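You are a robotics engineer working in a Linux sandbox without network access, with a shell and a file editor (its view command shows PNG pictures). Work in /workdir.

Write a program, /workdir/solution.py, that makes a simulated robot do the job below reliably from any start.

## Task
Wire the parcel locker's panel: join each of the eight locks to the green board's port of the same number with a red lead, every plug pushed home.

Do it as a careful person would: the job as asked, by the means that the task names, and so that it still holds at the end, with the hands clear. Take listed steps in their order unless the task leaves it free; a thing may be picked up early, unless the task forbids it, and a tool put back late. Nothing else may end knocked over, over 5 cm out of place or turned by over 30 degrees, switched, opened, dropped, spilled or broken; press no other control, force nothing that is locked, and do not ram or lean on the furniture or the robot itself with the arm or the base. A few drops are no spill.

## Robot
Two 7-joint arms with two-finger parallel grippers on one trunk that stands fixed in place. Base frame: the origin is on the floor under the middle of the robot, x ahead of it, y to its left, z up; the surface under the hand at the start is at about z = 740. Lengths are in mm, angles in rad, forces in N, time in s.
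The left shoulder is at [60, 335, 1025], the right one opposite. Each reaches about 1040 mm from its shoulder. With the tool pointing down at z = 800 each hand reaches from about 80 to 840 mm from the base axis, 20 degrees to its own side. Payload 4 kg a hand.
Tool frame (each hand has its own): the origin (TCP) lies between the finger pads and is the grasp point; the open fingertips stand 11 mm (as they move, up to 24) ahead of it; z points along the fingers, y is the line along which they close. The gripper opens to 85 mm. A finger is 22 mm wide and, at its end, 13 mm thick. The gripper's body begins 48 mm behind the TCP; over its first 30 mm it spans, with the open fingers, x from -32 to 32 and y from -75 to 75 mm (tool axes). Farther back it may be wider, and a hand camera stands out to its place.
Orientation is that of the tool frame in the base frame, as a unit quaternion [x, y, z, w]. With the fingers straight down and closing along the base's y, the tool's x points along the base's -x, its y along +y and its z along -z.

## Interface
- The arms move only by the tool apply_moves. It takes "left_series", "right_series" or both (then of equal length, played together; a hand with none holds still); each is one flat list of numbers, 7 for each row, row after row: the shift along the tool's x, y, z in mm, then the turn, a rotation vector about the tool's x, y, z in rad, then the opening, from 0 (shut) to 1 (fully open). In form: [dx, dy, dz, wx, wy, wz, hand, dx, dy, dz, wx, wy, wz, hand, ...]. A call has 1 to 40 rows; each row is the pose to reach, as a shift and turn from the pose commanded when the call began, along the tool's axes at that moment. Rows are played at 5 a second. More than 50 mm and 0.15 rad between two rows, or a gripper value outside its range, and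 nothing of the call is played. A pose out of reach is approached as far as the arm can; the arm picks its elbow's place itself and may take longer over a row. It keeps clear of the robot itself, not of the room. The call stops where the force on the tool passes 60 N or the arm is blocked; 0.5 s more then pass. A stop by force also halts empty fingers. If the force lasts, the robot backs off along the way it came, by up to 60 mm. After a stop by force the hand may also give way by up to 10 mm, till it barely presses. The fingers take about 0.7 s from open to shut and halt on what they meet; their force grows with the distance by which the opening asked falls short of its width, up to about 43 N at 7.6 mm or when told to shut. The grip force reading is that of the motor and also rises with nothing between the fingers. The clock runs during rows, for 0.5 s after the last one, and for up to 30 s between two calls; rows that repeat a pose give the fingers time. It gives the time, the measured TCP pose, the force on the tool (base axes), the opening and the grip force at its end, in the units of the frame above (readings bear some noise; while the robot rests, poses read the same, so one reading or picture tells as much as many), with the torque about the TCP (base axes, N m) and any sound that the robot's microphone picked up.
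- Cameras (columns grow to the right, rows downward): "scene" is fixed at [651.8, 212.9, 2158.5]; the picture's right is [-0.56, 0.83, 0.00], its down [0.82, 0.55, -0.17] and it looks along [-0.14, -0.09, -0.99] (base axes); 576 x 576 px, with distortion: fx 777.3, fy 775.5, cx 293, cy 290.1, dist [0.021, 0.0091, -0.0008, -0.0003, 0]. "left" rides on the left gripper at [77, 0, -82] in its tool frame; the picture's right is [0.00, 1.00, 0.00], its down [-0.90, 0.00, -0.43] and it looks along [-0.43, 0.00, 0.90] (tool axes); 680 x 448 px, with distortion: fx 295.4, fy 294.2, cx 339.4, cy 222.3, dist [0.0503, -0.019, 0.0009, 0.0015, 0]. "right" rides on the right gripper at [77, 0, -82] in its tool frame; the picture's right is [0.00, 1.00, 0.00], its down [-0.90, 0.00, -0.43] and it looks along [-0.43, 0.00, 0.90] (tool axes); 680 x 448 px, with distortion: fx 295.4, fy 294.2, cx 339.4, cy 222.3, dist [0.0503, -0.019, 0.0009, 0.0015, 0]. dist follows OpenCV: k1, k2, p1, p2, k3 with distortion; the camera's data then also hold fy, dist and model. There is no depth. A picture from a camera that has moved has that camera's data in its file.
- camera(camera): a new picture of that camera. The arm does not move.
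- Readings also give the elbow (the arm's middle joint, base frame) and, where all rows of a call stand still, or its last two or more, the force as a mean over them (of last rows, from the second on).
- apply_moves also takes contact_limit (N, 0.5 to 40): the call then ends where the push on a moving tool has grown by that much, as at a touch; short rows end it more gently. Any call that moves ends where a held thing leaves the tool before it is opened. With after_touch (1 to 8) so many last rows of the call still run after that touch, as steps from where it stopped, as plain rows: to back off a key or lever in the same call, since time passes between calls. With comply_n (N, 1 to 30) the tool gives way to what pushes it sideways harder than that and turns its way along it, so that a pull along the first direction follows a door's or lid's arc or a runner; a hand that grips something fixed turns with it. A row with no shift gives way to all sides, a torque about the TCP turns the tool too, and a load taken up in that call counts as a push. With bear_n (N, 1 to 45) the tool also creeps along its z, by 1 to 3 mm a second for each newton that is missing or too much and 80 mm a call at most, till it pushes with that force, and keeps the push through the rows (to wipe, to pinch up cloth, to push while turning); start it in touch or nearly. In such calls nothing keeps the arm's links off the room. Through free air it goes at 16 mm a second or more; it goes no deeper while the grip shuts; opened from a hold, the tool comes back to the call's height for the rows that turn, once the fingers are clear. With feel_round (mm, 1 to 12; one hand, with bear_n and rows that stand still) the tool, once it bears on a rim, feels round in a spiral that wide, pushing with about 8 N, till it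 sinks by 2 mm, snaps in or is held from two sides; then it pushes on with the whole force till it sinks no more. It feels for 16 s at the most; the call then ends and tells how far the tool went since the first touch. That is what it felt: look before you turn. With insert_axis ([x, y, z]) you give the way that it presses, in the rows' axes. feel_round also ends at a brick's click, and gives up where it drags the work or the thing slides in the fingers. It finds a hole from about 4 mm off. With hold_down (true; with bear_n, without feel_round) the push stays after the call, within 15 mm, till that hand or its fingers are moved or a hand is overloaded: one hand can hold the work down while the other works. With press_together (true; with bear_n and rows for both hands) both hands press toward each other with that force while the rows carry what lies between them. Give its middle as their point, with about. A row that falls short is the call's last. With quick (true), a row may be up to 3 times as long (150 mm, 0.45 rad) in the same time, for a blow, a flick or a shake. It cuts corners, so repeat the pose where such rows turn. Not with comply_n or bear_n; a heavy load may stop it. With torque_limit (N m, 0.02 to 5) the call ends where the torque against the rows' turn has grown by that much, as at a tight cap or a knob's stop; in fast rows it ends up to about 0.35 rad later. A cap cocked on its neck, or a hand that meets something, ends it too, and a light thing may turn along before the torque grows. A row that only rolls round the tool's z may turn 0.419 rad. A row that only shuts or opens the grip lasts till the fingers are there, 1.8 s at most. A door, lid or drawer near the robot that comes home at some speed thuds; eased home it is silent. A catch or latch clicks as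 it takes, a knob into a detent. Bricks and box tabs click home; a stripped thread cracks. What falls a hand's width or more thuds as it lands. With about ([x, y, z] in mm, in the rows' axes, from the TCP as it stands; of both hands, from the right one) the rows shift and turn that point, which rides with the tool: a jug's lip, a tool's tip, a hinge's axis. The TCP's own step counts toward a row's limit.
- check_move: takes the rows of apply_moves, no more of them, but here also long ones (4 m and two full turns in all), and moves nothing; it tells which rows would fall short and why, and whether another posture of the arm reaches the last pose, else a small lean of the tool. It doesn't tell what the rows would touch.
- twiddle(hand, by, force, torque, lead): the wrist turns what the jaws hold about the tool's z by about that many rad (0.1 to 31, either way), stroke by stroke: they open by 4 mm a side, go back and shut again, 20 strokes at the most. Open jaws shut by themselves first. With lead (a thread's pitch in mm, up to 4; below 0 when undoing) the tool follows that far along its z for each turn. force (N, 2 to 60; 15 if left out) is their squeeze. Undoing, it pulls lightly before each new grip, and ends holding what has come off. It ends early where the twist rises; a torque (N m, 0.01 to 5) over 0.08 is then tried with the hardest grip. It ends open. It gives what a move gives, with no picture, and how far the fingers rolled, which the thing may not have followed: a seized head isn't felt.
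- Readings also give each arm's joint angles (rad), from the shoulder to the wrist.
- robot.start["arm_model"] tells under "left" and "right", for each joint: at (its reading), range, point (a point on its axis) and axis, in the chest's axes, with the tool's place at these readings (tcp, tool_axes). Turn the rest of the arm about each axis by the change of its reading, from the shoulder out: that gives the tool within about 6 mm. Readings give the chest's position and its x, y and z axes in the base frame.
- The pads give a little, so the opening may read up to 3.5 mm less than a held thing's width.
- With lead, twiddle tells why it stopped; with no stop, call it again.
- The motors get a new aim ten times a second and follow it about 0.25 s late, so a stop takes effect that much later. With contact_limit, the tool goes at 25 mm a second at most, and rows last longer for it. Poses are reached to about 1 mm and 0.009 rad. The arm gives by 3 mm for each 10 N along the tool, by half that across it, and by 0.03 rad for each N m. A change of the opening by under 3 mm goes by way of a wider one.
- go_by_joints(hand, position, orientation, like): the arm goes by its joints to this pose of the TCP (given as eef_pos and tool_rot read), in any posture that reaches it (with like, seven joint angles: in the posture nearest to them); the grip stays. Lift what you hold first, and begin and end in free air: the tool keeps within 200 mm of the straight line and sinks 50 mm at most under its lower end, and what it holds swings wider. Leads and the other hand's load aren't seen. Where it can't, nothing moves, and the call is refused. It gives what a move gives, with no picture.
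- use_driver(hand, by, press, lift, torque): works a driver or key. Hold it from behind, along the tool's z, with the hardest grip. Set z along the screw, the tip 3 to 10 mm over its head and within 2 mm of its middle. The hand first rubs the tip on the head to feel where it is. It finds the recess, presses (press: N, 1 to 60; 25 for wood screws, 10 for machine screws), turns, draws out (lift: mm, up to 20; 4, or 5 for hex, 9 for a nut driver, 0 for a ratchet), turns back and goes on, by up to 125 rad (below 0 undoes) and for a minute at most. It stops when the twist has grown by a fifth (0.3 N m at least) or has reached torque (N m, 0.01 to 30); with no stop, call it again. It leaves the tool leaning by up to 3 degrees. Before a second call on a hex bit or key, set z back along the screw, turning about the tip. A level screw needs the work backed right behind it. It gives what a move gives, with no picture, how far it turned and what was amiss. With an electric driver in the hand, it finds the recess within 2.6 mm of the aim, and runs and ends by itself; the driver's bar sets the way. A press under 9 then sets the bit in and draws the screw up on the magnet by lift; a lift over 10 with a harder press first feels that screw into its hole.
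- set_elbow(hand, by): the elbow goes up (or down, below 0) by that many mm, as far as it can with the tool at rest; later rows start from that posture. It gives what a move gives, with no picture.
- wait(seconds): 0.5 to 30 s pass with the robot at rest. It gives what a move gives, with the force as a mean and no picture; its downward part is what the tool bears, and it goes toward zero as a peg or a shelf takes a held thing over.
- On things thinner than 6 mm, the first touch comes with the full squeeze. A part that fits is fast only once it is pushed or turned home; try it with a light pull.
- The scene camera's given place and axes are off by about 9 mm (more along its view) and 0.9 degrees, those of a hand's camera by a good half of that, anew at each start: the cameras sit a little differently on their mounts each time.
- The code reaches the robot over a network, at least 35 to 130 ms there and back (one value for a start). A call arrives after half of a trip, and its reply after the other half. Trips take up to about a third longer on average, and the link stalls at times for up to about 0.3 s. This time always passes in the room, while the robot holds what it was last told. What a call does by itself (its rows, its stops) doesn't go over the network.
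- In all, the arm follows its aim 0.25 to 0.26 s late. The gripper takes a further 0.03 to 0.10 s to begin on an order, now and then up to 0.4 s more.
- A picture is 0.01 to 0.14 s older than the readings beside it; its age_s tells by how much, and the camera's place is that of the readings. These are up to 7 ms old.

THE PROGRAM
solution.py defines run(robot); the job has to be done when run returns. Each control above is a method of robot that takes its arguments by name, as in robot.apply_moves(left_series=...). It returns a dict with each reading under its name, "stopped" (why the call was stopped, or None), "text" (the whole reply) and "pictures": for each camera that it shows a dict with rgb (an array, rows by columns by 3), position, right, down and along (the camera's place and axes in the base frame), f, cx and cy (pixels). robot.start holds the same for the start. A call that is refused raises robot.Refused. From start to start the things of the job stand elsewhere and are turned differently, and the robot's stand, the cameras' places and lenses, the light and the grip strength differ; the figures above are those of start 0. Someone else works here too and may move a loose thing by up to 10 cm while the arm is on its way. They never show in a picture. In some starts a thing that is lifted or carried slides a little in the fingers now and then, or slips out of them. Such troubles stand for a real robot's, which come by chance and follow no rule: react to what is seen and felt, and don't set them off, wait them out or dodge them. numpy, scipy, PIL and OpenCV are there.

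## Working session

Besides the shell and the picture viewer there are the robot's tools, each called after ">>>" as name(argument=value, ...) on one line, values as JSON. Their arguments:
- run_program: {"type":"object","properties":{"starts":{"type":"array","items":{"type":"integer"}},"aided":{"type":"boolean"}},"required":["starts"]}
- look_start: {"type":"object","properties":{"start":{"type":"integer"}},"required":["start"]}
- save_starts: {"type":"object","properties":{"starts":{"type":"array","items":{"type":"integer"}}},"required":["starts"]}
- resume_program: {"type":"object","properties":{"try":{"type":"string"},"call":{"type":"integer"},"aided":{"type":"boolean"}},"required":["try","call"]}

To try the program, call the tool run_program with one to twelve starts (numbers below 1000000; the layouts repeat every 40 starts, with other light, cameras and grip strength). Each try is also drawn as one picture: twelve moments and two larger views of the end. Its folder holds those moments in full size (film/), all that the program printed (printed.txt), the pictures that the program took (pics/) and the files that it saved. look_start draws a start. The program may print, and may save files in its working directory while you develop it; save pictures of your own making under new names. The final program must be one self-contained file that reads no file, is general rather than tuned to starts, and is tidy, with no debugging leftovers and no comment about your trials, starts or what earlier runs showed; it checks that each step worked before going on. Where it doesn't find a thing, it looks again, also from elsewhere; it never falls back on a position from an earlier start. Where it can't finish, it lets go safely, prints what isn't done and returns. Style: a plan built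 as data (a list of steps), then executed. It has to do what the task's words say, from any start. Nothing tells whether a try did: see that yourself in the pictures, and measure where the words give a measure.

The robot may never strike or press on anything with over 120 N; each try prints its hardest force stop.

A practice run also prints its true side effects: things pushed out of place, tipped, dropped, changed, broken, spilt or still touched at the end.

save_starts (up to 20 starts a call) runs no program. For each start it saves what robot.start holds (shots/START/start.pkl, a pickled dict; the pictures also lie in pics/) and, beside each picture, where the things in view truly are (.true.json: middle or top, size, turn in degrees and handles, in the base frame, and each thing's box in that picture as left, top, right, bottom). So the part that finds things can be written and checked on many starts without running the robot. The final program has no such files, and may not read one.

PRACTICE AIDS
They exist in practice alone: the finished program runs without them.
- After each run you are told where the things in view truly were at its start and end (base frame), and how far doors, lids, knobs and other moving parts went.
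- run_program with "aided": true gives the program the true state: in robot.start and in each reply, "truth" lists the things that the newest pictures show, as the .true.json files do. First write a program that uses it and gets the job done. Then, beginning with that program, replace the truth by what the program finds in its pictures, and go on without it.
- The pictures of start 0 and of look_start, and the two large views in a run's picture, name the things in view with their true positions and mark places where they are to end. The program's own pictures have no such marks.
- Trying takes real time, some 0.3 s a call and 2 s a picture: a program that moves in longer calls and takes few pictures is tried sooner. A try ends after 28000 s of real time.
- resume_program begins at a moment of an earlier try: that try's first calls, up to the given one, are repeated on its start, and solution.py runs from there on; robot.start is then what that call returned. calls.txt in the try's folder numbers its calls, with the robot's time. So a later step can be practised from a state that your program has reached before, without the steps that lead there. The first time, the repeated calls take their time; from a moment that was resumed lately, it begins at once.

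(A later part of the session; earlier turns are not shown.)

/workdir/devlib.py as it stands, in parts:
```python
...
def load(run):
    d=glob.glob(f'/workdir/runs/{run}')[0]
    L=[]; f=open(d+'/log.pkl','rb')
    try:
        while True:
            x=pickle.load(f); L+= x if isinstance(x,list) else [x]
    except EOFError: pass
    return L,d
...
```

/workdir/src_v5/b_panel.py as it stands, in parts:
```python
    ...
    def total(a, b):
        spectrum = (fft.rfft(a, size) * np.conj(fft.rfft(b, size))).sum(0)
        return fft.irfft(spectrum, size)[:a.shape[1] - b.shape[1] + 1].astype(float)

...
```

```bash
cd /workdir && cat > t38.py <<'E'
import pickle,sys,numpy as np
outs=np.arange(-9.0,17.0,0.5)
def est(total):
    edge=np.correlate((total[...,0]/(total[...,2]+0.05)).max(0),np.sign(np.arange(-7,8))/7,'valid')
    k=edge.argmax(); d=0
    if 0<k<len(edge)-1:
        a,b,c=edge[k-1:k+2]; d=0.5*(a-c)/(a-2*b+c)
    return outs[7+k]+0.5*d, edge.max()
for f in sys.argv[1:]:
    S=pickle.load(open(f,'rb'))
    for run,so in S.items():
        rows=[]
        for s,l in sorted(so.items()):
            v=np.array([est(t)[0] for k,t in l]); c=np.array([est(t)[1] for k,t in l])
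            d=v-v[0]
            rows.append((s,v,d,c))
        print(run,'first',np.round([r[1][0] for r in rows],1))
        for s,v,d,c in rows:
            if abs(d).max()>0.65: print('    ',s,np.round(v,1),'clar %.2f'%c.min())
E
python3 t38.py seatA.pkl seatB.pkl 2>&1 | cut -c1-220 | head -150
```

```text
015_start102 first [-1.4 -1.  -1.1 -1.4 -0.9 -0.4 -1.2 -0.9 -1.1 -1.  -0.7 -0.7 -0.9 -1.2
 -1.  -0.9]
     ('lock', 1) [-1.4 -1.3 -1.5 -1.5 -1.5 -1.4 -1.5 -1.3 -2.1 -1.6 -1.5 -1.2 -1.1] clar 0.73
     ('lock', 3) [-1.1 -1.5 -1.8 -1.  -2.  -1.3 -2.  -1.3 -1.9 -1.3 -1.7 -1.8 -1.2 -1.1
 -1.3] clar 0.77
     ('lock', 4) [-1.4 -2.  -1.4 -2.1 -1.5 -1.7 -1.3 -1.8 -1.7 -1.7 -1.4 -1.3] clar 0.76
     ('port', 1) [-1.1 -1.2 -1.1 -1.5 -1.  -1.6 -1.2 -1.4 -0.9 -1.7 -1.2 -1.2 -1.3 -1. ] clar 0.77
     ('port', 3) [-0.7 -0.8 -0.9 -0.9 -1.1 -0.8 -1.1 -0.7 -1.4 -0.9 -1.  -0.6 -1.2 -0.9
 -0.8 -0.9 -0.8] clar 0.77
     ('port', 4) [-0.7 -0.9 -1.3 -1.5 -1.  -0.6 -1.5 -1.1 -1.1 -1.4 -1.1] clar 0.78
     ('port', 5) [-0.9 -1.2 -1.5 -1.3 -1.3 -1.1] clar 0.77
015_start104 first [-0.9 -0.8 -0.5 -1.5 -0.9 -0.7 -1.5 -1.4 -0.8 -0.7 -0.7 -0.8 -1.  -0.5
 -0.8 -1.5]
     ('lock', 1) [-0.9 -1.1 -1.1 -1.3 -1.  -1.2 -1.  -1.  -1.1 -0.9 -0.8 -1.  -1.1 -0.9
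 -0.9 -0.9 -1.  -1.2 -0.8  0.5  0.6  0.4] clar 0.85
     ('lock', 2) [-0.8 -0.9 -1.5 -1.1 -1.4 -1.1 -1.4] clar 0.86
     ('lock', 4) [-1.5 -1.5 -1.5 -0.8 -1.  -0.9 -1.   1.6  0.9  0.9 -1.1] clar 0.81
     ('port', 1) [-0.8 -0.8 -0.9 -0.8  1.6  1.5  1.2  1.6  1.5  1.8  1.7  1.6  1.8  1.2
  1.1  1.4  1.   1.   0.7  0.7  0.5  0.3  0.3  0.3  0.3] clar 0.65
015_start108 first [-0.9 -1.1 -1.  -1.3 -1.3 -0.9 -1.2 -1.9 -1.3 -1.1 -1.3 -1.8 -1.4 -1.4
 -0.3 -0.9]
     ('port', 4) [-1.8 -1.8 -1.9 -1.7 -1.7 -1.8 -1.7 -1.6 -1.6 -1.5 -1.6 -1.3 -1.7 -1.4
 -1.3 -1.2 -1.1 -1.1] clar 0.71
     ('port', 7) [-0.3 -0.4 -0.5 -0.3 -0.4 -0.3 -0.5 -0.3  0.4  0.7  0.6  0.4  0.3  0.5] clar 0.76
015_start80 first [-1.3 -1.5 -1.  -1.2 -1.1 -2.4 -1.2 -1.7 -1.3 -1.4 -0.8 -0.9 -1.1 -2.3
 -1.4 -1.6]
     ('lock', 5) [-1.1 -0.9 -1.  -1.1 -1.2 -5.5 -1.1 -1.  -0.9 -0.9 -0.9 -0.9 -1.  -1.3
 -1.1] clar 0.00
     ('lock', 6) [-2.4 -2.1 -2.3 -2.2 -2.2 -1.8 -2.4 -1.9 -2.  -1.7 -2.  -2.  -1.9 -1.9
 -2.3 -2. ] clar 0.79
     ('lock', 7) [-1.2 -0.4 -0.4 -0.3 -0.4 -0.5 -0.6 -0.7 -0.7 -0.6 -0.7 -0.6 -0.5 -0.4
 -0.5 -0.4 -0.5 -0.6 -0.7 -0.6] clar 0.87
     ('port', 5) [-1.1 -1.3 -0.8 -0.9  0.3  0.5  0.7  0.8  0.2  0.4  0.9  0.5  0.6  0.3
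  0.4 -0.   0.2] clar 0.74
     ('port', 6) [-2.3 -2.7 -2.7 -2.5 -2.4 -2.6 -2.2 -2.8 -2.4 -3.1 -2.6] clar 0.63
     ('port', 7) [-1.4 -1.4 -1.2 -1.3 -1.2 -1.3 -1.2 -1.2 -1.3 -1.3 -1.3 -1.1 -1.  -0.8
 -0.9 -0.9 -0.9 -0.8 -0.9 -0.7 -1.  -0.9 -1.  -1. ] clar 0.84
015_start82 first [-0.4 -0.5  0.1 -1.  -0.9 -1.2 -0.7 -0.8 -1.  -0.4 -0.2 -1.1 -0.2 -1.5
 -0.9  0.1]
     ('lock', 3) [ 0.1 -0.2 -0.5  0.1 -0.5 -0.5 -0.2 -0.1 -0.  -0.4 -0.4 -0.4 -0.2 -0.1
 -0.5 -0.7 -0.9] clar 0.77
     ('port', 8) [ 0.1 -0.2 -0.2 -0.3 -0.3 -0.4 -0.4 -0.2 -0.3 -0.4 -0.6] clar 0.82
015_start83 first [-1.7 -1.2 -1.5 -1.2 -1.5 -1.8 -1.5 -0.9 -0.9 -0.8 -1.5 -2.3 -1.1 -1.
 -1.3 -1.9]
     ('lock', 1) [-1.7 -1.2 -1.4 -1.2 -1.  -1.2 -0.8 -1.1 -1.1 -1.4 -1.1] clar 0.85
     ('port', 4) [-2.3 -1.6 -1.6 -1.5 -1.5 -1.5 -1.4 -1.2 -1.  -0.9 -0.9 -1.  -1.  -0.8
 -0.8] clar 0.69
015_start84 first [-1.3 -1.4 -0.7 -1.7 -1.2 -1.  -1.1 -1.1 -1.4 -1.4 -1.5 -1.5 -1.4 -1.4
 -1.4 -1.4]
     ('lock', 2) [-1.4 -1.8 -0.  -0.3 -0.2] clar 0.86
015_start86 first [-0.2 -0.5  1.9 -0.4 -0.6 -1.4 -0.7 -1.  -1.3 -0.4 -0.5 -0.1 -0.7 -0.5
 -1.4 -1.3]
     ('lock', 2) [-0.5 -0.3 -0.6 -0.5 -0.4  1.3  1.4  0.7  0.6  0.6 -5.5] clar 0.00
     ('lock', 3) [ 1.9 -0.1 -0.2 -0.2 -5.5  0.2  0.3  0.  -0.2  0.1  0.3  0.1  0.2  0.2
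 -0.1 -0.  -0.1 -0.2 -0.3 -0.2  0.   0.2] clar 0.36
     ('lock', 4) [-0.4 -0.7 -0.8 -0.8 -0.6 -0.5 -0.6 -0.8 -0.8 -1.4  0.   0.  -0.  -0.2
 -0.1 -0.1 -0.2 -0.1 -0.2 -0.3 -0.1 -0.2 -0.3 -0.1 -0.4  0.7 -0.2] clar 0.64
     ('port', 2) [-0.4 -0.4 -0.3 -0.3 -0.4 -0.5 -0.5 -0.4 -0.5 -0.6 -0.5 -0.6 -0.5 -0.5
 -0.6 -0.5 -0.4 -0.6 -0.4 -0.4 -0.5  0.1  0.1  0.3 -0.1] clar 0.77
     ('port', 7) [-1.4 -1.3 -1.6 -1.4 -1.5 -1.6 -1.4 -1.5 -1.4 -1.4 -1.7 -1.4 -1.3 -1.5
 -0.9 -0.7 -0.7 -0.6 -0.6 -0.6 -0.8 -0.6 -0.7 -0.7 -0.7 -0.6 -0.8 -0.6
 -0.5 -0.6] clar 0.80
015_start87 first [-1.5 -1.1 -1.3 -1.  -1.6 -1.8 -0.3 -1.6 -1.2 -1.1 -1.  -0.7 -1.2 -1.1
 -1.5 -1.2]
     ('lock', 3) [-1.3 -1.1 -1.  -1.3 -0.9 -1.  -1.1 -1.  -1.1 -0.9 -1.  -1.1 -1.1 -0.9
 -1.3  0.3  0.4] clar 0.77
     ('lock', 4) [-1.  -1.7 -1.1 -1.2 -1.3 -1.5] clar 0.83
     ('port', 2) [-1.1 -1.1 -1.1 -1.  -1.3 -0.9 -1.1 -1.   0.7  1.8  1.5  1.7  1.   0.9
  0.7  0.7  0.6  0.5] clar 0.58
     ('port', 4) [-0.7 -0.7 -1.  -0.9 -0.8 -0.9 -0.8 -0.9 -1.  -0.8 -0.9 -0.  -0.2 -0.1
 -0.1 -0.2 -0.  -0.3 -0.2] clar 0.78
015_start90 first [-1.3 -1.8 -1.7 -2.  -1.7 -1.3 -1.7 -1.3 -1.2 -1.1 -1.1 -2.1 -1.4 -1.1
 -0.5 -1.5]
     ('port', 7) [-0.5 -0.8  0.   0.2  0.1  0.3  0.  -0.2  0.2  0.2  0.1] clar 0.85
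015_start94 first [ 0.5  0.1  0.4  0.3 -1.5 -0.9 -1.1 -1.1  1.9 -0.2 -0.4 -1.4 -1.5 -1.1
 -0.8 -0.9]
     ('lock', 1) [0.5 0.5 0.3 0.3 0.3 1.  0.9 1.5 0.6 1.4 1.2 0.5 0.3 0.5 0.5] clar 0.61
     ('lock', 2) [ 0.1  0.1  0.2  0.   0.  -0.4 -0.3 -0.2  0.1  0.4  0.5 -0.1  0.8  0.1
 -0.1 -0.1  0.1 -0.1] clar 0.68
     ('lock', 3) [ 0.4  0.1  0.8  0.6  0.5 -0.2  0.8 -0.2  1.3  1.3  2.2  1.6  1.3  0.9
  0.9  1.4  1.   1.   1.5  0.8  0.9  1.3  0.9  1.1  1.6  1.4  1.5] clar 0.39
     ('lock', 4) [ 0.3 -0.2  0.1  0.2  0.1  0.   0.1  0.4 -0.4  0.   0.   0.1  0.5  0.1
  0.   0.7  0.8  0.3  0.2  0.1  0. ] clar 0.45
     ('lock', 5) [-1.5 -1.2 -1.3 -1.4 -1.2 -0.8 -1.5 -1.3 -1.4] clar 0.79
     ('port', 1) [1.9 2.1 2.2 2.3 2.3 2.  2.  2.3 1.9 1.8 2.1 2.7 2.1 3.2 1.3 1.3] clar 0.30
     ('port', 3) [-0.4  0.8  0.2  0.7  0.4  0.4 -0.1  0.   0.4  0.2 -0.   0.4  0.1  0.1
  0.4  0.6  0.9  0.3  0.4  0.2] clar 0.49
     ('port', 4) [-1.4 -0.9 -1.7 -1.5 -1.5 -1.6 -1.3 -1.2 -1.4 -0.6 -1.9 -1.4 -1.5] clar 0.58
     ('port', 5) [-1.5 -1.2 -2.  -1.6 -1.3 -0.8 -1.6 -1.5 -1.2 -1.1 -1.2 -1.  -1.1 -0.4
 -1.3 -1.1 -1.1] clar 0.60
     ('port', 6) [-1.1 -1.4 -0.9 -0.7 -0.8 -0.9 -0.9 -0.8 -1.4 -0.9 -0.9 -0.9 -0.7 -1.3
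 -0.8 -0.8 -0.4 -0.5 -0.6 -0.6 -0.6 -0.4 -0.4 -0.3  0.4 -0.8 -0.5 -0.6] clar 0.63
015_start98 first [-1.4 -1.4 -0.9 -0.6 -0.4 -1.2 -1.1 -1.2 -1.  -1.  -1.3 -0.4 -0.8 -1.1
 -1.1 -1. ]
     ('lock', 4) [-0.6 -0.7 -0.8 -1.  -1.  -0.7 -0.8 -0.8 -0.8 -0.1 -0.1 -0.3  0.1 -0.1
 -0.3] clar 0.81
     ('lock', 5) [-0.4 -0.5  0.2  0.2  0.1  0.2  0.4  0.2  0.1  0.   0.2  0.1  0.1  0.
  0.3  0.3  0.2  0.2  0.1  0.2] clar 0.86
     ('port', 7) [-1.1 -0.2 -0.1 -0.4 -0.3 -0.2 -0.3 -0.2 -0.2 -0.4 -0.4 -0.3 -0.4 -0.1
 -0.  -0.3 -0.3 -0.3 -0.4] clar 0.86
014_start24 first [-1.1 -1.1 -1.  -0.7 -0.6 -0.7 -1.1 -1.2 -1.1 -0.7 -1.6 -0.9 -0.8 -0.7
 -0.9 -1. ]
     ('lock', 3) [-1.  -0.8 -0.8 -1.  -1.  -0.9 -1.1 -1.1 -1.  -0.8 -1.1  0.3  1.2  1.5
  1.2 -0.1 -0.5 -0.6] clar 0.77
     ('lock', 4) [-0.7 -0.9 -0.9 -1.1 -1.1 -0.1  0.2  0.1  1.6  1.8  1.9  1.8  1.9 -0.4
 -0.5] clar 0.77
     ('port', 1) [-1.1 -1.2 -1.  -1.1 -1.1 -0.9 -1.1 -1.  -1.  -1.1 -1.   2.   1.5  1.3
  1.5  1.1  1.2  1.   1.6  3.4  5.1  5.8  5.8  5.7  5.7  5.5  0.1] clar 0.55
     ('port', 2) [-0.7 -0.7 -2.5 -2.3 -2.  -2.  -1.8 -1.6 -1.2 -1.1 -1.  -1.1 -1. ] clar 0.60
014_start25 first [-1.4 -0.7 -1.7 -1.2 -1.6 -1.2 -1.2 -1.  -0.7 -0.8 -0.9 -1.4 -1.  -1.
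 -1.3 -1.2]
014_start26 first [-0.9 -1.1 -1.3 -1.  -0.5 -0.9 -1.6 -1.1 -1.2 -1.3 -1.3 -1.1  0.5 -1.
 -1.3 -0.7]
     ('port', 3) [-1.3 -0.4 -0.2 -0.3] clar 0.84
014_start27 first [-1.  -0.4 -1.4 -1.9 -1.5 -1.9 -1.1 -0.8 -1.1 -0.7 -0.8 -1.1 -0.6 -1.1
 -1.  -1.4]
014_start28 first [-2.1 -1.9 -1.7 -1.  -0.8 -0.8 -0.8 -1.2 -1.3 -0.8 -1.8 -0.4 -0.5 -0.6
 -0.7 -0.5]
     ('lock', 4) [-1.  -1.7 -1.4 -1.4 -1.5 -1.6 -0.8 -1.3 -1.6 -1.1 -1.1 -1.2 -1.3 -1.4
 -1.4] clar 0.81
     ('port', 3) [-1.8 -1.2 -1.2 -1.4 -1.4 -0.8 -1.1 -1.1 -0.5 -1.5 -1.6 -1.5 -1.9 -2.1] clar 0.66
     ('port', 4) [-0.4 -0.7 -0.7 -0.5 -0.8 -0.8 -0.6 -0.7 -0.5 -1.  -0.6 -0.7 -1.2 -0.9
 -0.7 -1.2 -1.2 -0.7 -0.3  0.9  0.9  0.8 -0.1] clar 0.66
     ('port', 6) [-0.6 -0.4 -0.7 -0.7 -0.7 -0.6 -0.8 -0.6 -0.6 -1.3] clar 0.76
     ('port', 7) [-0.7 -0.5 -0.8 -0.8 -0.6 -0.5 -0.7 -1.  -0.6 -0.7 -0.8  0.7  1.   0.8
  0.7  0.7  0.8  0.8  0.8  0.8  0.6] clar 0.75
014_start29 first [-0.7 -0.4 -1.1 -0.9 -1.  -0.9 -1.1  0.5 -0.9 -0.7 -1.  -1.3 -0.8 -1.7
 -1.8 -1.5]
     ('lock', 6) [-0.9 -0.8 -0.7 -1.1 -1.4 -1.7 -1.3 -1.2 -1.3 -1.5 -1.3 -1.4 -1.6 -1.2
 -1.4 -1.6 -1.4 -1.3 -1.6] clar 0.81
     ('port', 7) [-1.8 -1.7 -1.8 -1.8 -1.6 -1.7 -1.5 -1.8 -1.9 -1.5 -1.5 -1.5 -1.3 -1.2
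 -1.1] clar 0.72
014_start41 first [-1.6 -1.8 -2.2 -1.8 -1.6 -1.2 -1.1 -1.2 -1.2 -1.4 -1.1 -0.9 -1.2 -1.3
 -0.5 -1. ]
     ('port', 5) [-1.2 -0.8 -0.9 -1.  -1.  -0.4 -0.8 -0.9 -0.9 -0.9 -0.8 -0.9] clar 0.79
014_start45 first [-1.  -1.1 -0.4 -1.2 -1.5 -0.4 -1.1 -0.8 -1.  -1.1 -0.6 -1.  -0.9 -1.1
 -1.2 -0.8]
     ('lock', 3) [-0.4 -0.8 -0.8 -1.4 -1.3 -1.2 -1.3 -1.  -1.2 -1.2 -1.3 -1.4 -0.9 -1.3
 -1.3] clar 0.76
014_start48 first [-1.  -1.2 -1.2 -0.9 -1.1 -1.  -1.3 -1.2 -0.7 -0.6 -0.9 -0.6 -1.1 -0.8
 -1.2 -1.2]
     ('lock', 5) [-1.1 -1.2 -1.1 -1.  -1.1 -1.2 -1.3 -1.2 -1.2 -0.1] clar 0.85
014_start49 first [-0.2 -1.2 -1.1 -1.  -0.3 -0.5 -1.5 -1.1 -1.  -1.1 -0.6 -0.9 -0.3 -1.2
 -0.7 -0.2]
     ('port', 6) [-1.2  0.1  0.2  0.2  0.4  0.3  0.1  0.2  0.1  0.2 -0.   0.3  0.2  0.3
 -0. ] clar 0.79
014_start54 first [-1.3 -0.7  0.3 -0.8 -0.7 -0.5 -1.  -1.3 -1.6 -0.7 -0.8 -0.4 -0.7 -1.2
 -1.1 -0.4]
014_start58 first [-1.1 -0.8 -0.9 -0.7 -1.1 -1.3 -1.2 -1.7 -1.1 -1.  -1.1 -1.1  0.3 -1.6
 -1.  -1.2]
```

```bash
cd /workdir && grep -E "^(SCENE|TAKE|TROUBLE|INSERT|DRAW|UNPLUG|LAY|PRESS)|heard" runs/015_start86/dev.txt | cut -c1-330 | sed -n 20,100p; grep -c UNPLUG runs/01[345]*/dev.txt | grep -v ":0"
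```

```text
   >> ['heard: snap']
SCENE 5 c156 pics 58..65 ends 16 dt 6  11(-104,-85,7|26)-14(-124,-42,7|25) 15/60 ; 10(-56,-338,6|-15)-12(-67,-384,6|-15) 10/60 ; 8(-66,212,7|-10)-9(-56,258,7|-8) 14/23 ; 6(-145,-178,7|-1)-15(-138,-142,7|-5) 13/60 ; L4-13(-38,43,7|-16) 19/60 ; L2-5(-140,99,6|-69) 14/23 ; L1-7(-153,289,7|5) 13/60 ; P7-L7 16/60
TAKE c156 13  [-38.3  43.3   6.7] hd -16 pt -3 cost 0.2 risk 0.0 l yaw -16 tilt 10 sh -5.0 side 0 open 25 
INSERT ('port', 4) [-3.8 -0.  21.7] [-98.4  -0.   18.1]
   >> ['heard: snap']
SCENE 6 c182 pics 68..75 ends 16 dt 6  12(-104,-85,7|26)-14(-124,-42,7|25) 12/60 ; 11(-67,-384,6|-15)-13(-56,-339,6|-15) 10/60 ; 8(-66,212,7|-10)-10(-56,258,6|-8) 16/22 ; 6(-145,-178,6|-1)-15(-138,-142,7|-5) 13/60 ; L2-7(-139,100,7|-68) 12/22 ; L1-9(-152,289,7|5) 12/60 ; P7-L7 14/60 ; P4-L4 17/60
TAKE c182 7  [-139.2  100.3    6.7] hd -68 pt 0 cost 0.4 risk 0.0 l yaw -68 tilt 10 sh -5.0 side 0 open 25 
INSERT ('port', 2) [-5.8  0.  22. ] [-98.4  -0.   17.7]
   >> ['heard: snap']
SCENE 7 c208 pics 78..85 ends 16 dt 7  13(-104,-85,7|26)-14(-124,-42,7|25) 14/60 ; 9(-67,-384,6|-15)-11(-56,-339,6|-14) 9/60 ; 8(-65,212,6|-10)-12(-56,258,6|-8) 17/60 ; 7(-146,-178,6|-1)-15(-138,-142,7|-5) 12/60 ; L1-10(-152,289,7|6) 14/60 ; P7-L7 15/60 ; P4-L4 16/60 ; P2-L2 18/60
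TAKE c208 8  [-65.2 212.2   6.5] hd -10 pt -2 cost 0.1 risk 0.0 l yaw -10 tilt 10 sh -5.0 side 0 open 25 
INSERT ('port', 3) [-4.8 -0.  22.1] [-98.3  -0.   18.6]
   >> ['heard: snap']
SCENE 8 c234 pics 88..95 ends 16 dt 4  12(-104,-85,7|26)-14(-124,-42,7|25) 12/60 ; 10(-56,-338,6|-14)-11(-68,-384,6|-15) 9/60 ; 8(-146,-178,7|-1)-15(-138,-142,7|-5) 14/60 ; L1-13(-128,264,8|47) 14/60 ; P7-L7 17/60 ; P4-L4 16/60 ; P3-9(-23,260,6|-1) 17/20 ; P2-L2 18/20
TAKE c234 9  [-23.  260.    6.4] hd -1 pt -3 cost 1.1 risk 0.7 l yaw -1 tilt 10 sh -5.0 side 0 open 18 
TROUBLE c242 the plug is held too high to be put in
LAY_DOWN
SCENE 9 c258 pics 98..105 ends 16 dt 6  10(-104,-85,7|26)-12(-124,-42,7|25) 14/56 ; 9(-56,-338,6|-15)-11(-67,-384,6|-15) 8/60 ; 8(-146,-178,6|-2)-14(-138,-142,7|-5) 13/57 ; L1-13(-114,252,7|32) 16/49 ; P7-L7 16/55 ; P4-L4 14/23 ; P3-15(-40,250,10|7) 60/18 ; P2-L2 16/18
TAKE c258 15  [-40.3 250.5  10.5] hd 7 pt -20 cost 7.8 risk 7.1 l yaw 7 tilt -2 sh -5.0 side 0 open 25 
INSERT ('lock', 3) [-5.1  0.  18.8] [-91.4   0.   40.5]
   >> ['heard: snap']
SCENE 10 c284 pics 108..115 ends 16 dt 5  13(-104,-85,7|26)-14(-125,-42,7|25) 13/60 ; 11(-67,-384,6|-15)-12(-56,-338,6|-15) 9/60 ; 9(-146,-178,7|-1)-15(-138,-142,7|-5) 13/60 ; L1-10(-84,236,6|23) 15/60 ; P7-L7 15/60 ; P4-L4 15/60 ; P3-L3 60/60 ; P2-L2 18/60
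TAKE c284 10  [-84.3 235.9   6.3] hd 23 pt -0 cost 0.9 risk 0.8 l yaw 23 tilt 10 sh -5.0 side 0 open 25 [-6.  6.]
TROUBLE c293 the plug is held too high to be put in
LAY_DOWN
SCENE 11 c309 pics 118..125 ends 16 dt 7  12(-104,-85,7|26)-13(-124,-42,7|25) 14/56 ; 10(-56,-339,6|-14)-11(-67,-384,6|-15) 8/60 ; 9(-146,-178,6|-1)-14(-138,-142,7|-5) 11/58 ; L1-15(-103,271,9|30) 60/39 ; P7-L7 15/54 ; P4-L4 17/45 ; P3-L3 60/39 ; P2-L2 17/45
TAKE c309 15 CABLE [-149.9  230.7   10.9] hd 40 pt 6 cost 12.1 risk 12.0 l yaw 40 tilt 6 sh 0.0 side 0 open 16 
TROUBLE c314 the fingers did not get just what they went for
SCENE 12 c328 pics 126..133 ends 16 dt 7  12(-104,-85,7|26)-13(-124,-42,6|25) 15/59 ; 10(-67,-384,7|-15)-11(-56,-338,7|-14) 11/60 ; 9(-145,-178,7|-1)-14(-138,-142,7|-5) 12/60 ; L1-15(-105,272,9|34) 60/43 ; P7-L7 15/59 ; P4-L4 14/36 ; P3-L3 60/43 ; P2-L2 18/36
TAKE c328 9  [-145.2 -178.1    6.8] hd -1 pt -0 cost 7.9 risk 4.5 r yaw -25 tilt 10 sh -2.5 side -6 open 36 
INSERT ('lock', 6) [-1.5  0.  21.4] [-98.4   0.   17.7]
   >> ['heard: snap']
SCENE 13 c354 pics 136..143 ends 16 dt 6  12(-56,-338,6|-14)-13(-67,-384,6|-15) 10/60 ; 10(-125,-41,7|29)-11(-101,-80,7|32) 12/4 ; L6-14(-94,-108,7|11) 12/4 ; L1-15(-105,272,9|34) 60/44 ; P7-L7 15/32 ; P4-L4 15/33 ; P3-L3 52/44 ; P2-L2 19/33
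TAKE c354 15  [-104.6  272.     8.6] hd 34 pt -13 cost 15.3 risk 15.1 l yaw 34 tilt -3 sh -5.0 side 0 open 25 [-12.  12.]
INSERT ('port', 1) [-3.8  0.  19.4] [-99.9  -0.   -5. ]
   >> ['heard: pop']
TROUBLE c369 the plug did not snap home
LAY_DOWN
SCENE 14 c385 pics 146..153 ends 16 dt 7 FILLDIFF {('lock', 2)} 11(-56,-338,6|-14)-12(-67,-384,6|-15) 9/60 ; 9(-125,-41,7|29)-10(-101,-80,7|32) 12/4 ; L6-13(-94,-108,7|11) 13/4 ; L1-14(-58,161,12|-13) 60/35 ; P7-L7 17/36 ; P4-L4 15/52 ; P3-L3 40/39 ; P2-15(-24,255,16|110) 28/35
TAKE c385 15 CABLE [-78.3 154.2  29.1] hd -3 pt 19 cost 9.0 risk 9.0 l yaw -3 tilt 6 sh 0.0 side 0 open 16 
DRAW [-57.8 -29.7   0. ] [-34.8 204.7   6. ]
SCENE 15 c405 pics 154..161 ends 16 dt 8  11(-67,-384,7|-15)-12(-56,-339,6|-14) 9/60 ; 9(-125,-41,7|29)-10(-101,-80,7|33) 14/6 ; L6-13(-94,-108,7|11) 13/6 ; L1-15(-87,142,10|-40) 26/60 ; P7-L7 15/35 ; P4-L4 18/60 ; P3-L3 38/5 ; P2-14(-59,266,9|76) 23/5
TAKE c405 13  [ -94.1 -107.7    6.9] hd 11 pt -1 cost 13.3 risk 12.2 r yaw 23 tilt 10 sh -5.0 side -4 open 21 [ 12. -24.]
INSERT ('port', 6) [-6.8  0.  22.2] [-98.4  -0.   17.9]
   >> ['heard: snap']
SCENE 16 c432 pics 164..171 ends 16 dt 7  12(-127,-43,7|44)-13(-96,-75,7|53) 16/56 ; 10(-67,-384,6|-15)-11(-56,-338,6|-14) 9/60 ; L1-15(-87,142,10|-41) 60/37 ; P7-L7 13/20 ; P6-L6 17/20 ; P4-L4 20/53 ; P3-14(-59,267,9|75) 26/4 ; P2-L3 31/4
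TAKE c432 15  [-86.7 142.4   9.9] hd -41 pt -12 cost 3.7 risk 2.3 l yaw -53 tilt -2 sh -2.5 side 0 open 30 [ 6. -6.]
TROUBLE c443 another cable lies over the plug
SCENE 17 c457 pics 174..181 ends 16 dt 7  12(-127,-43,7|44)-13(-96,-75,7|53) 16/60 ; 10(-67,-384,6|-15)-11(-56,-339,6|-14) 8/60 ; L1-14(-76,139,10|-46) 27/60 ; P7-L7 13/19 ; P6-L6 17/19 ; P4-L4 19/55 ; P3-15(-49,263,10|61) 23/10 ; P2-L3 29/10
TAKE c457 11  [ -56.  -338.6    6.2] hd -14 pt -2 cost 0.2 risk 0.0 r yaw -14 tilt 10 sh -5.0 side 0 open 25 
INSERT ('port', 8) [-4.2 -0.  22.1] [-98.3   0.   18.5]
   >> ['heard: snap']
SCENE 18 c483 pics 184..191 ends 16 dt 7  12(-126,-43,7|44)-13(-96,-75,7|52) 15/60 ; L1-14(-76,138,11|-46) 26/60 ; P8-11(-70,-378,6|-57) 14/60 ; P7-L7 15/20 ; P6-L6 17/20 ; P4-L4 21/53 ; P3-15(-49,264,10|60) 25/13 ; P2-L3 29/13
TAKE c483 11  [ -70.1 -377.9    5.9] hd -57 pt -3 cost 0.3 risk 0.0 r yaw -57 tilt 10 sh -5.0 side 0 open 25 
INSERT ('lock', 8) [-4.8  0.  21.8] [-98.6   0.   16.9]
   >> ['heard: snap']
SCENE 19 c509 pics 194..201 ends 16 dt 6  12(-96,-75,6|52)-13(-127,-43,7|44) 13/60 ; L1-14(-76,139,10|-46) 60/46 ; P8-L8 14/60 ; P7-L7 13/21 ; P6-L6 15/21 ; P4-L4 17/56 ; P3-15(-49,263,10|60) 25/15 ; P2-L3 27/15
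TAKE c509 13  [-126.7  -42.8    6.7] hd 44 pt -1 cost 0.3 risk 0.0 r yaw 44 tilt 10 sh -5.0 side 0 open 25 
INSERT ('port', 5) [-5.2  0.  21.9] [-98.4  -0.   17.7]
   >> ['heard: snap']
SCENE 20 c535 pics 204..211 ends 16 dt 7  L1-14(-76,139,10|-45) 26/60 ; P8-L8 13/60 ; P7-L7 12/21 ; P6-L6 18/21 ; P5-13(-63,-118,7|20) 15/60 ; P4-L4 18/57 ; P3-15(-49,264,10|60) 24/13 ; P2-L3 28/13
TAKE c535 13  [ -62.5 -117.8    6.6] hd 20 pt -3 cost 6.9 risk 6.2 r yaw 32 tilt 10 sh -5.0 side 0 open 25 [-30.   0.]
TROUBLE c541 the fingers did not get just what they went for
SCENE 21 c555 pics 213..220 ends 16 dt 6  L1-14(-76,139,10|-46) 60/45 ; P8-L8 21/53 ; P7-L7 15/19 ; P6-L6 15/19 ; P5-13(-65,-161,7|-9) 14/55 ; P4-L4 17/56 ; P3-15(-49,264,10|60) 24/14 ; P2-L3 28/14
TAKE c555 13  [ -64.8 -161.     7.1] hd -9 pt -2 cost 1.9 risk 1.8 r yaw -9 tilt 10 sh -5.0 side 0 open 25 [-24.  24.]
INSERT ('lock', 5) [-4.5  0.  22. ] [-98.4  -0.   17.6]
   >> ['heard: snap']
SCENE 22 c582 pics 223..230 ends 16 dt 5  L1-14(-76,139,10|-46) 27/60 ; P8-L8 23/44 ; P7-L7 15/20 ; P6-L6 18/20 ; P5-L5 15/21 ; P4-L4 16/60 ; P3-15(-49,264,10|60) 23/13 ; P2-L3 30/13
TAKE c582 14 CABLE [-157.4  192.2    4. ] hd -71 pt 16 cost 0.3 risk 0.0 l yaw -71 tilt 6 sh 0.0 side 0 open 16 
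TROUBLE c587 the fingers did not get just what they went for
SCENE 23 c601 pics 231..238 ends 16 dt 7  L1-15(-79,143,11|-40) 26/60 ; P8-L8 21/43 ; P7-L7 13/22 ; P6-L6 17/22 ; P5-L5 14/23 ; P4-L4 16/60 ; P3-14(-49,267,10|58) 21/13 ; P2-L3 30/13
TAKE c601 15 CABLE [-170.7  207.5    3.7] hd -53 pt 3 cost 0.2 risk 0.0 l yaw -53 tilt 6 sh 0.0 side 0 open 16 
DRAW [-16.1 124.    0. ] [-154.   199.2    6. ]
SCENE 24 c621 pics 239..246 ends 16 dt 6  L1-14(-104,177,11|-54) 60/39 ; P8-L8 22/46 ; P7-L7 16/22 ; P6-L6 18/22 ; P5-L5 14/29 ; P4-L4 24/44 ; P3-15(-31,271,11|45) 25/6 ; P2-L3 33/6
TAKE c621 14 CABLE [-173.9  180.7   11. ] hd 66 pt 7 cost 16.8 risk 16.3 l yaw 66 tilt 6 sh 0.0 side 2 open 16 [ 18. -12.]
DRAW [ 38.4 -52.4   0. ] [-89.5 143.9   6. ]
SCENE 25 c642 pics 247..254 ends 16 dt 4  L1-14(-89,154,10|-49) 23/60 ; P8-L8 21/36 ; P7-L7 15/21 ; P6-L6 16/21 ; P5-L5 17/28 ; P4-L4 17/60 ; P3-15(-46,273,10|56) 26/41 ; P2-L3 60/41
TAKE c642 14  [-89.1 154.3   9.9] hd -49 pt -14 cost 8.3 risk 5.1 l yaw -73 tilt -4 sh -2.5 side -2 open 30 [ 0. -6.]
INSERT ('port', 1) [-2.   0.  18.5] [-97.7   0.   21.3]
   >> ['heard: snap']
SCENE 26 c669 pics 257..264 ends 16 dt 6  P8-L8 22/46 ; P7-L7 14/21 ; P6-L6 16/23 ; P5-L5 16/21 ; P4-L4 17/60 ; P3-15(-74,225,14|102) 36/35 ; P2-L3 60/35 ; P1-L1 24/60
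runs/015_start86/dev.txt:1
```

```bash
cd /workdir && cat showg.py devlib.py; for f in runs/01[345]*/dev.txt; do n=$(grep "^SCENE" $f | grep -c " 60/"); [ $n -gt 0 ] && echo $f $n; done
```

```text
import sys
exec(open('/workdir/devlib.py').read())
R=Run(sys.argv[1]); ks=[int(k) for k in sys.argv[2].split(',')]
Y_=tuple(float(a) for a in sys.argv[3].split(',')); res=float(sys.argv[4]); X_=(-290,10)
ims=[]
for k in ks:
    im=R.draw(k,X_,Y_,res,z=float(sys.argv[5]) if len(sys.argv)>5 else 4); cv2.putText(im,str(k),(5,im.shape[0]-8),0,0.7,(255,255,0),2)
    px=lambda p:np.stack([(Y_[1]-np.asarray(p)[...,1])/res,(X_[1]-np.asarray(p)[...,0])/res],-1)
    for x in R.L:
        if x['kind']=='take' and x['scene']==k:
            g=Grasp(*x['grasp']); draw_grasp(im,px,g._replace(spot=Spot(*g.spot)))
    ims.append(im)
save('a',grid(ims,max(1,int(1900//ims[0].shape[1]))))
import pickle,time,glob,sys,json,os
for f in sorted(glob.glob('/workdir/src/*.py')): exec(compile(open(f).read(),f,'exec'))
np.set_printoptions(precision=2,suppress=True,linewidth=200)
def save(name,im,gain=1.0,z=1):
    im=np.clip(np.asarray(im,float)*gain,0,255).astype(np.uint8)
    if z!=1: im=cv2.resize(im,None,fx=z,fy=z,interpolation=cv2.INTER_CUBIC if z>1 else cv2.INTER_AREA)
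    cv2.imwrite('/workdir/v/'+name+'.png',im[:,:,::-1] if im.ndim==3 else im)
def grid(ims,n):
    ims=list(ims); ims+= [np.zeros_like(ims[0])]*(-len(ims)%n)
    return np.vstack([np.hstack(ims[i:i+n]) for i in range(0,len(ims),n)])
def load(run):
    d=glob.glob(f'/workdir/runs/{run}')[0]
    L=[]; f=open(d+'/log.pkl','rb')
    try:
        while True:
            x=pickle.load(f); L+= x if isinstance(x,list) else [x]
    except EOFError: pass
    return L,d
def mkview(x,F,m):
    h=x['hand']; r=x['reply']
    v=View(x['picture'],m[h],F)
    v.tool=F.local(r[h+'_eef_pos'],Rotation.from_quat(r[h+'_tool_rot']).as_matrix()); v.hand=h
    v.hide_fingers(*v.tool,r[h+'_opening']); return v
def views(run):
    L,d=load(run); pv,m=pickle.load(open(d+'/cal2.pkl','rb')); F=Frame(*pv)
    return [mkview(x,F,m) for x in L],F,L
def top(V,z=4,res=0.8,X_=(-400,10),Y_=(-500,500)):
    xs=np.arange(X_[1],X_[0],-res); ys=np.arange(Y_[1],Y_[0],-res)
    acc=np.zeros((len(xs),len(ys),3)); best=np.zeros((len(xs),len(ys)))
    for v in V:
        im=v.level(v.rgb,xs,ys,z); w=v.level(v.clear,xs,ys,z)
        d2=(xs[:,None]-v.position[0])**2+(ys[None]-v.position[1])**2+v.position[2]**2
        w=(w>0.99)/d2; m=w>best; acc[m]=im[m]*140/np.median(v.rgb[...,1][v.clear>0]); best=np.maximum(best,w)
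    px=lambda p:np.stack([(Y_[1]-np.asarray(p)[...,1])/res,(X_[1]-np.asarray(p)[...,0])/res],-1)
    return np.ascontiguousarray(np.clip(acc,0,255).astype(np.uint8)),px
def ip(p): return tuple(int(round(a)) for a in p)
def truth(start,F):
    out=[]
    for f in glob.glob(f'/workdir/shots/{start}/pics/*.true.json'):
        for t in json.load(open(f))['things']:
            if t['name']=='barrel plug':
                c=F.local(t['centre'],np.eye(3))[0]
                if all(np.linalg.norm(c-o[0])>1 for o in out): out.append((c,t['yaw']+90,t['tilt']))
    return out
COL=[(255,255,0),(0,255,255),(0,0,255),(255,0,255),(255,255,255),(0,255,0),(0,0,0),(255,140,0)]
class Run:
    def __init__(self,run):
        L,self.dir=load(run); self.L=L
        self.pics={x['n']:x for x in L if x['kind']=='pic'}; self.scenes=[x for x in L if x['kind']=='scene']
    def view(self,n,shades=True):
        x=self.pics[n]; p=dict(x['picture']); p['rgb']=cv2.imdecode(p['rgb'],cv2.IMREAD_COLOR)
        v=mkview(dict(x,picture=p),Frame(*x['frame']),{x['hand']:x['mount']}); v.n=n; v.opening=x['reply'][x['hand']+'_opening']
        return add_shades(v) if shades else v
    def views(self,k): return [self.view(n) for n in self.scenes[k]['pics']]
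    def rgb(self,n):
        im=cv2.imdecode(self.pics[n]['picture']['rgb'],cv2.IMREAD_COLOR).astype(float); return np.clip(im*150/np.percentile(im[:250,:,1],60),0,255)
    def draw(self,k,X_=(-300,10),Y_=(-460,460),res=0.8,S=None,z=4):
        s=self.scenes[k]; im,px=top(self.views(k),z,res,X_,Y_)
        ends=s['ends'] if S is None else [(e.plug,e.socket) for e in S.ends]; leads=s['leads'] if S is None else S.leads
        for j,l in enumerate(leads):
            if l[1] is not None: cv2.polylines(im,[(px(l[1])*8).astype(np.int32)],False,COL[j%8],1,cv2.LINE_AA,3)
        for i,(p,so) in enumerate(ends):
            cv2.arrowedLine(im,ip(px(p[0]+TAIL*p[1])),ip(px(p[0]+TIP*p[1])),(255,255,0) if so is None else (255,255,255),1)
            if so is None: cv2.putText(im,str(i),ip(px(p[0])+[8,0]),0,0.4,(255,255,255),1)
        return im
class FA(Arms):
    def __init__(self,F): self.frame=F
def gdesc(G):
    p=G.spot
    return ' '.join(map(str,['CABLE' if p.radius<3 else '',p.middle.round(),'cost %.1f risk %.1f %s yaw %.0f tilt %.0f sh %.1f side %.0f open %.0f'%(G.cost,G.risk,G.hand[0],np.degrees(G.yaw),np.degrees(G.tilt),G.shift,G.side,G.opening),G.entry[:2]]))
def draw_grasp(im,px,G,col=(0,255,255)):
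    a,l=direction(G.yaw),direction(G.yaw+np.pi/2); c=G.spot.middle+G.shift*G.spot.axis+G.side*l
    for s in (-1,1):
        q=np.array([c+a*u+l*s*v for u,v in ((-11,G.opening/2),(11,G.opening/2),(11,G.opening/2+13),(-11,G.opening/2+13))])
        cv2.polylines(im,[px(q).round().astype(np.int32)],True,col,1)
    if G.entry.any():
        q=np.array([c+G.entry+a*u+l*v for u,v in ((-11,-13),(11,-13),(11,13),(-11,13))]); cv2.polylines(im,[px(q).round().astype(np.int32)],True,(0,0,255),1)
runs/013_start14/dev.txt 18
runs/013_start16/dev.txt 1
runs/013_start18/dev.txt 9
runs/013_start20/dev.txt 1
runs/013_start21/dev.txt 1
runs/014_start24/dev.txt 4
runs/014_start28/dev.txt 1
runs/014_start54/dev.txt 2
runs/014_start58/dev.txt 2
runs/015_start104/dev.txt 4
runs/015_start86/dev.txt 17
runs/015_start94/dev.txt 3
runs/015_start98/dev.txt 6
```

```bash
cd /workdir && grep -h "^SCENE" runs/01[345]*/dev.txt | awk '{print $7}' | sort | uniq -c; grep "^SCENE" runs/01[345]*/dev.txt | awk '$7!=16{print $1,$2,$7}'; grep -h "^TROUBLE" runs/01[45]*/dev.txt | cut -d' ' -f3- | cut -c1-70 | sort | uniq -c; grep -c "pop" runs/01[345]*/dev.txt | grep -v ":0"; grep -B12 "held too high\|landed on" runs/01[45]*/dev.txt | grep TAKE | cut -c1-170
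```

```text
     16 15
    765 16
runs/013_start14/dev.txt:SCENE 14 15
runs/013_start14/dev.txt:SCENE 16 15
runs/013_start14/dev.txt:SCENE 17 15
runs/013_start18/dev.txt:SCENE 18 15
runs/013_start18/dev.txt:SCENE 20 15
runs/013_start18/dev.txt:SCENE 23 15
runs/013_start18/dev.txt:SCENE 24 15
runs/013_start18/dev.txt:SCENE 26 15
runs/013_start18/dev.txt:SCENE 29 15
runs/013_start18/dev.txt:SCENE 30 15
runs/013_start18/dev.txt:SCENE 33 15
runs/013_start18/dev.txt:SCENE 34 15
runs/013_start18/dev.txt:SCENE 36 15
runs/013_start18/dev.txt:SCENE 37 15
runs/013_start18/dev.txt:SCENE 40 15
runs/013_start18/dev.txt:SCENE 41 15
      9 a finger landed on something
      4 another cable lies over the plug
     10 the fingers did not get just what they went for
      3 the fingers did not get the plug alone
      1 the plug did not snap home
      5 the plug is held too high to be put in
runs/013_start19/dev.txt:1
runs/015_start80/dev.txt:1
runs/015_start86/dev.txt:2
runs/014_start24/dev.txt-TAKE c312 15  [-42.9  68.3   6.4] hd -45 pt -2 cost 1.2 risk 0.0 l yaw -33 tilt 15 sh -5.0 side 0 open 25 
runs/014_start24/dev.txt-TAKE c460 15  [-20.3 145.7   6.9] hd -31 pt -2 cost 2.8 risk 0.0 l yaw -7 tilt 15 sh -5.0 side 0 open 30 
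runs/014_start24/dev.txt-TAKE c503 15  [-19.8 146.5   6.7] hd -31 pt -2 cost 16.7 risk 14.6 l yaw -19 tilt 20 sh -5.0 side 0 open 25 [-12.   0.]
runs/014_start28/dev.txt-TAKE c360 15  [-70.    1.5   7.5] hd -33 pt -2 cost 1.6 risk 1.3 r yaw -33 tilt 10 sh -5.0 side 0 open 25 [ -6. -18.]
runs/014_start28/dev.txt-TAKE c406 15  [-67.7   9.4   7. ] hd -27 pt -4 cost 3.2 risk 1.9 r yaw -39 tilt 10 sh -2.5 side 0 open 25 [ -6. -18.]
runs/014_start48/dev.txt-TAKE c386 14  [ -92.5 -286.3    6.4] hd 10 pt -1 cost 0.2 risk 0.0 r yaw 10 tilt 10 sh -5.0 side 0 open 25 
runs/014_start49/dev.txt-TAKE c78 4  [-89.3 -72.7   6.7] hd -12 pt -1 cost 0.1 risk 0.0 r yaw -12 tilt 10 sh -5.0 side 0 open 25 
runs/014_start58/dev.txt-TAKE c384 15  [-71.3 179.6   6.5] hd -24 pt -2 cost 4.7 risk 4.0 l yaw -12 tilt 10 sh -5.0 side 0 open 25 [ 6. 18.]
runs/015_start104/dev.txt-TAKE c130 13  [-44.1  67.9   6.6] hd -42 pt -2 cost 0.7 risk 0.0 l yaw -30 tilt 10 sh -5.0 side 0 open 25 
runs/015_start80/dev.txt-TAKE c300 13  [-121.6 -105.5    7. ] hd 64 pt -2 cost 13.6 risk 12.4 r yaw 64 tilt 10 sh -2.5 side 2 open 18 
runs/015_start86/dev.txt-TAKE c234 9  [-23.  260.    6.4] hd -1 pt -3 cost 1.1 risk 0.7 l yaw -1 tilt 10 sh -5.0 side 0 open 18 
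runs/015_start86/dev.txt-TAKE c284 10  [-84.3 235.9   6.3] hd 23 pt -0 cost 0.9 risk 0.8 l yaw 23 tilt 10 sh -5.0 side 0 open 25 [-6.  6.]
runs/015_start87/dev.txt-TAKE c306 12  [-22.  125.9   6.3] hd 18 pt -2 cost 2.3 risk 1.3 l yaw 18 tilt 15 sh -5.0 side 2 open 21 
runs/015_start98/dev.txt-TAKE c441 15  [-89.4 183.8   7.2] hd -36 pt -3 cost 16.8 risk 15.1 l yaw -48 tilt 10 sh -5.0 side -6 open 36 [-30. -18.]
```

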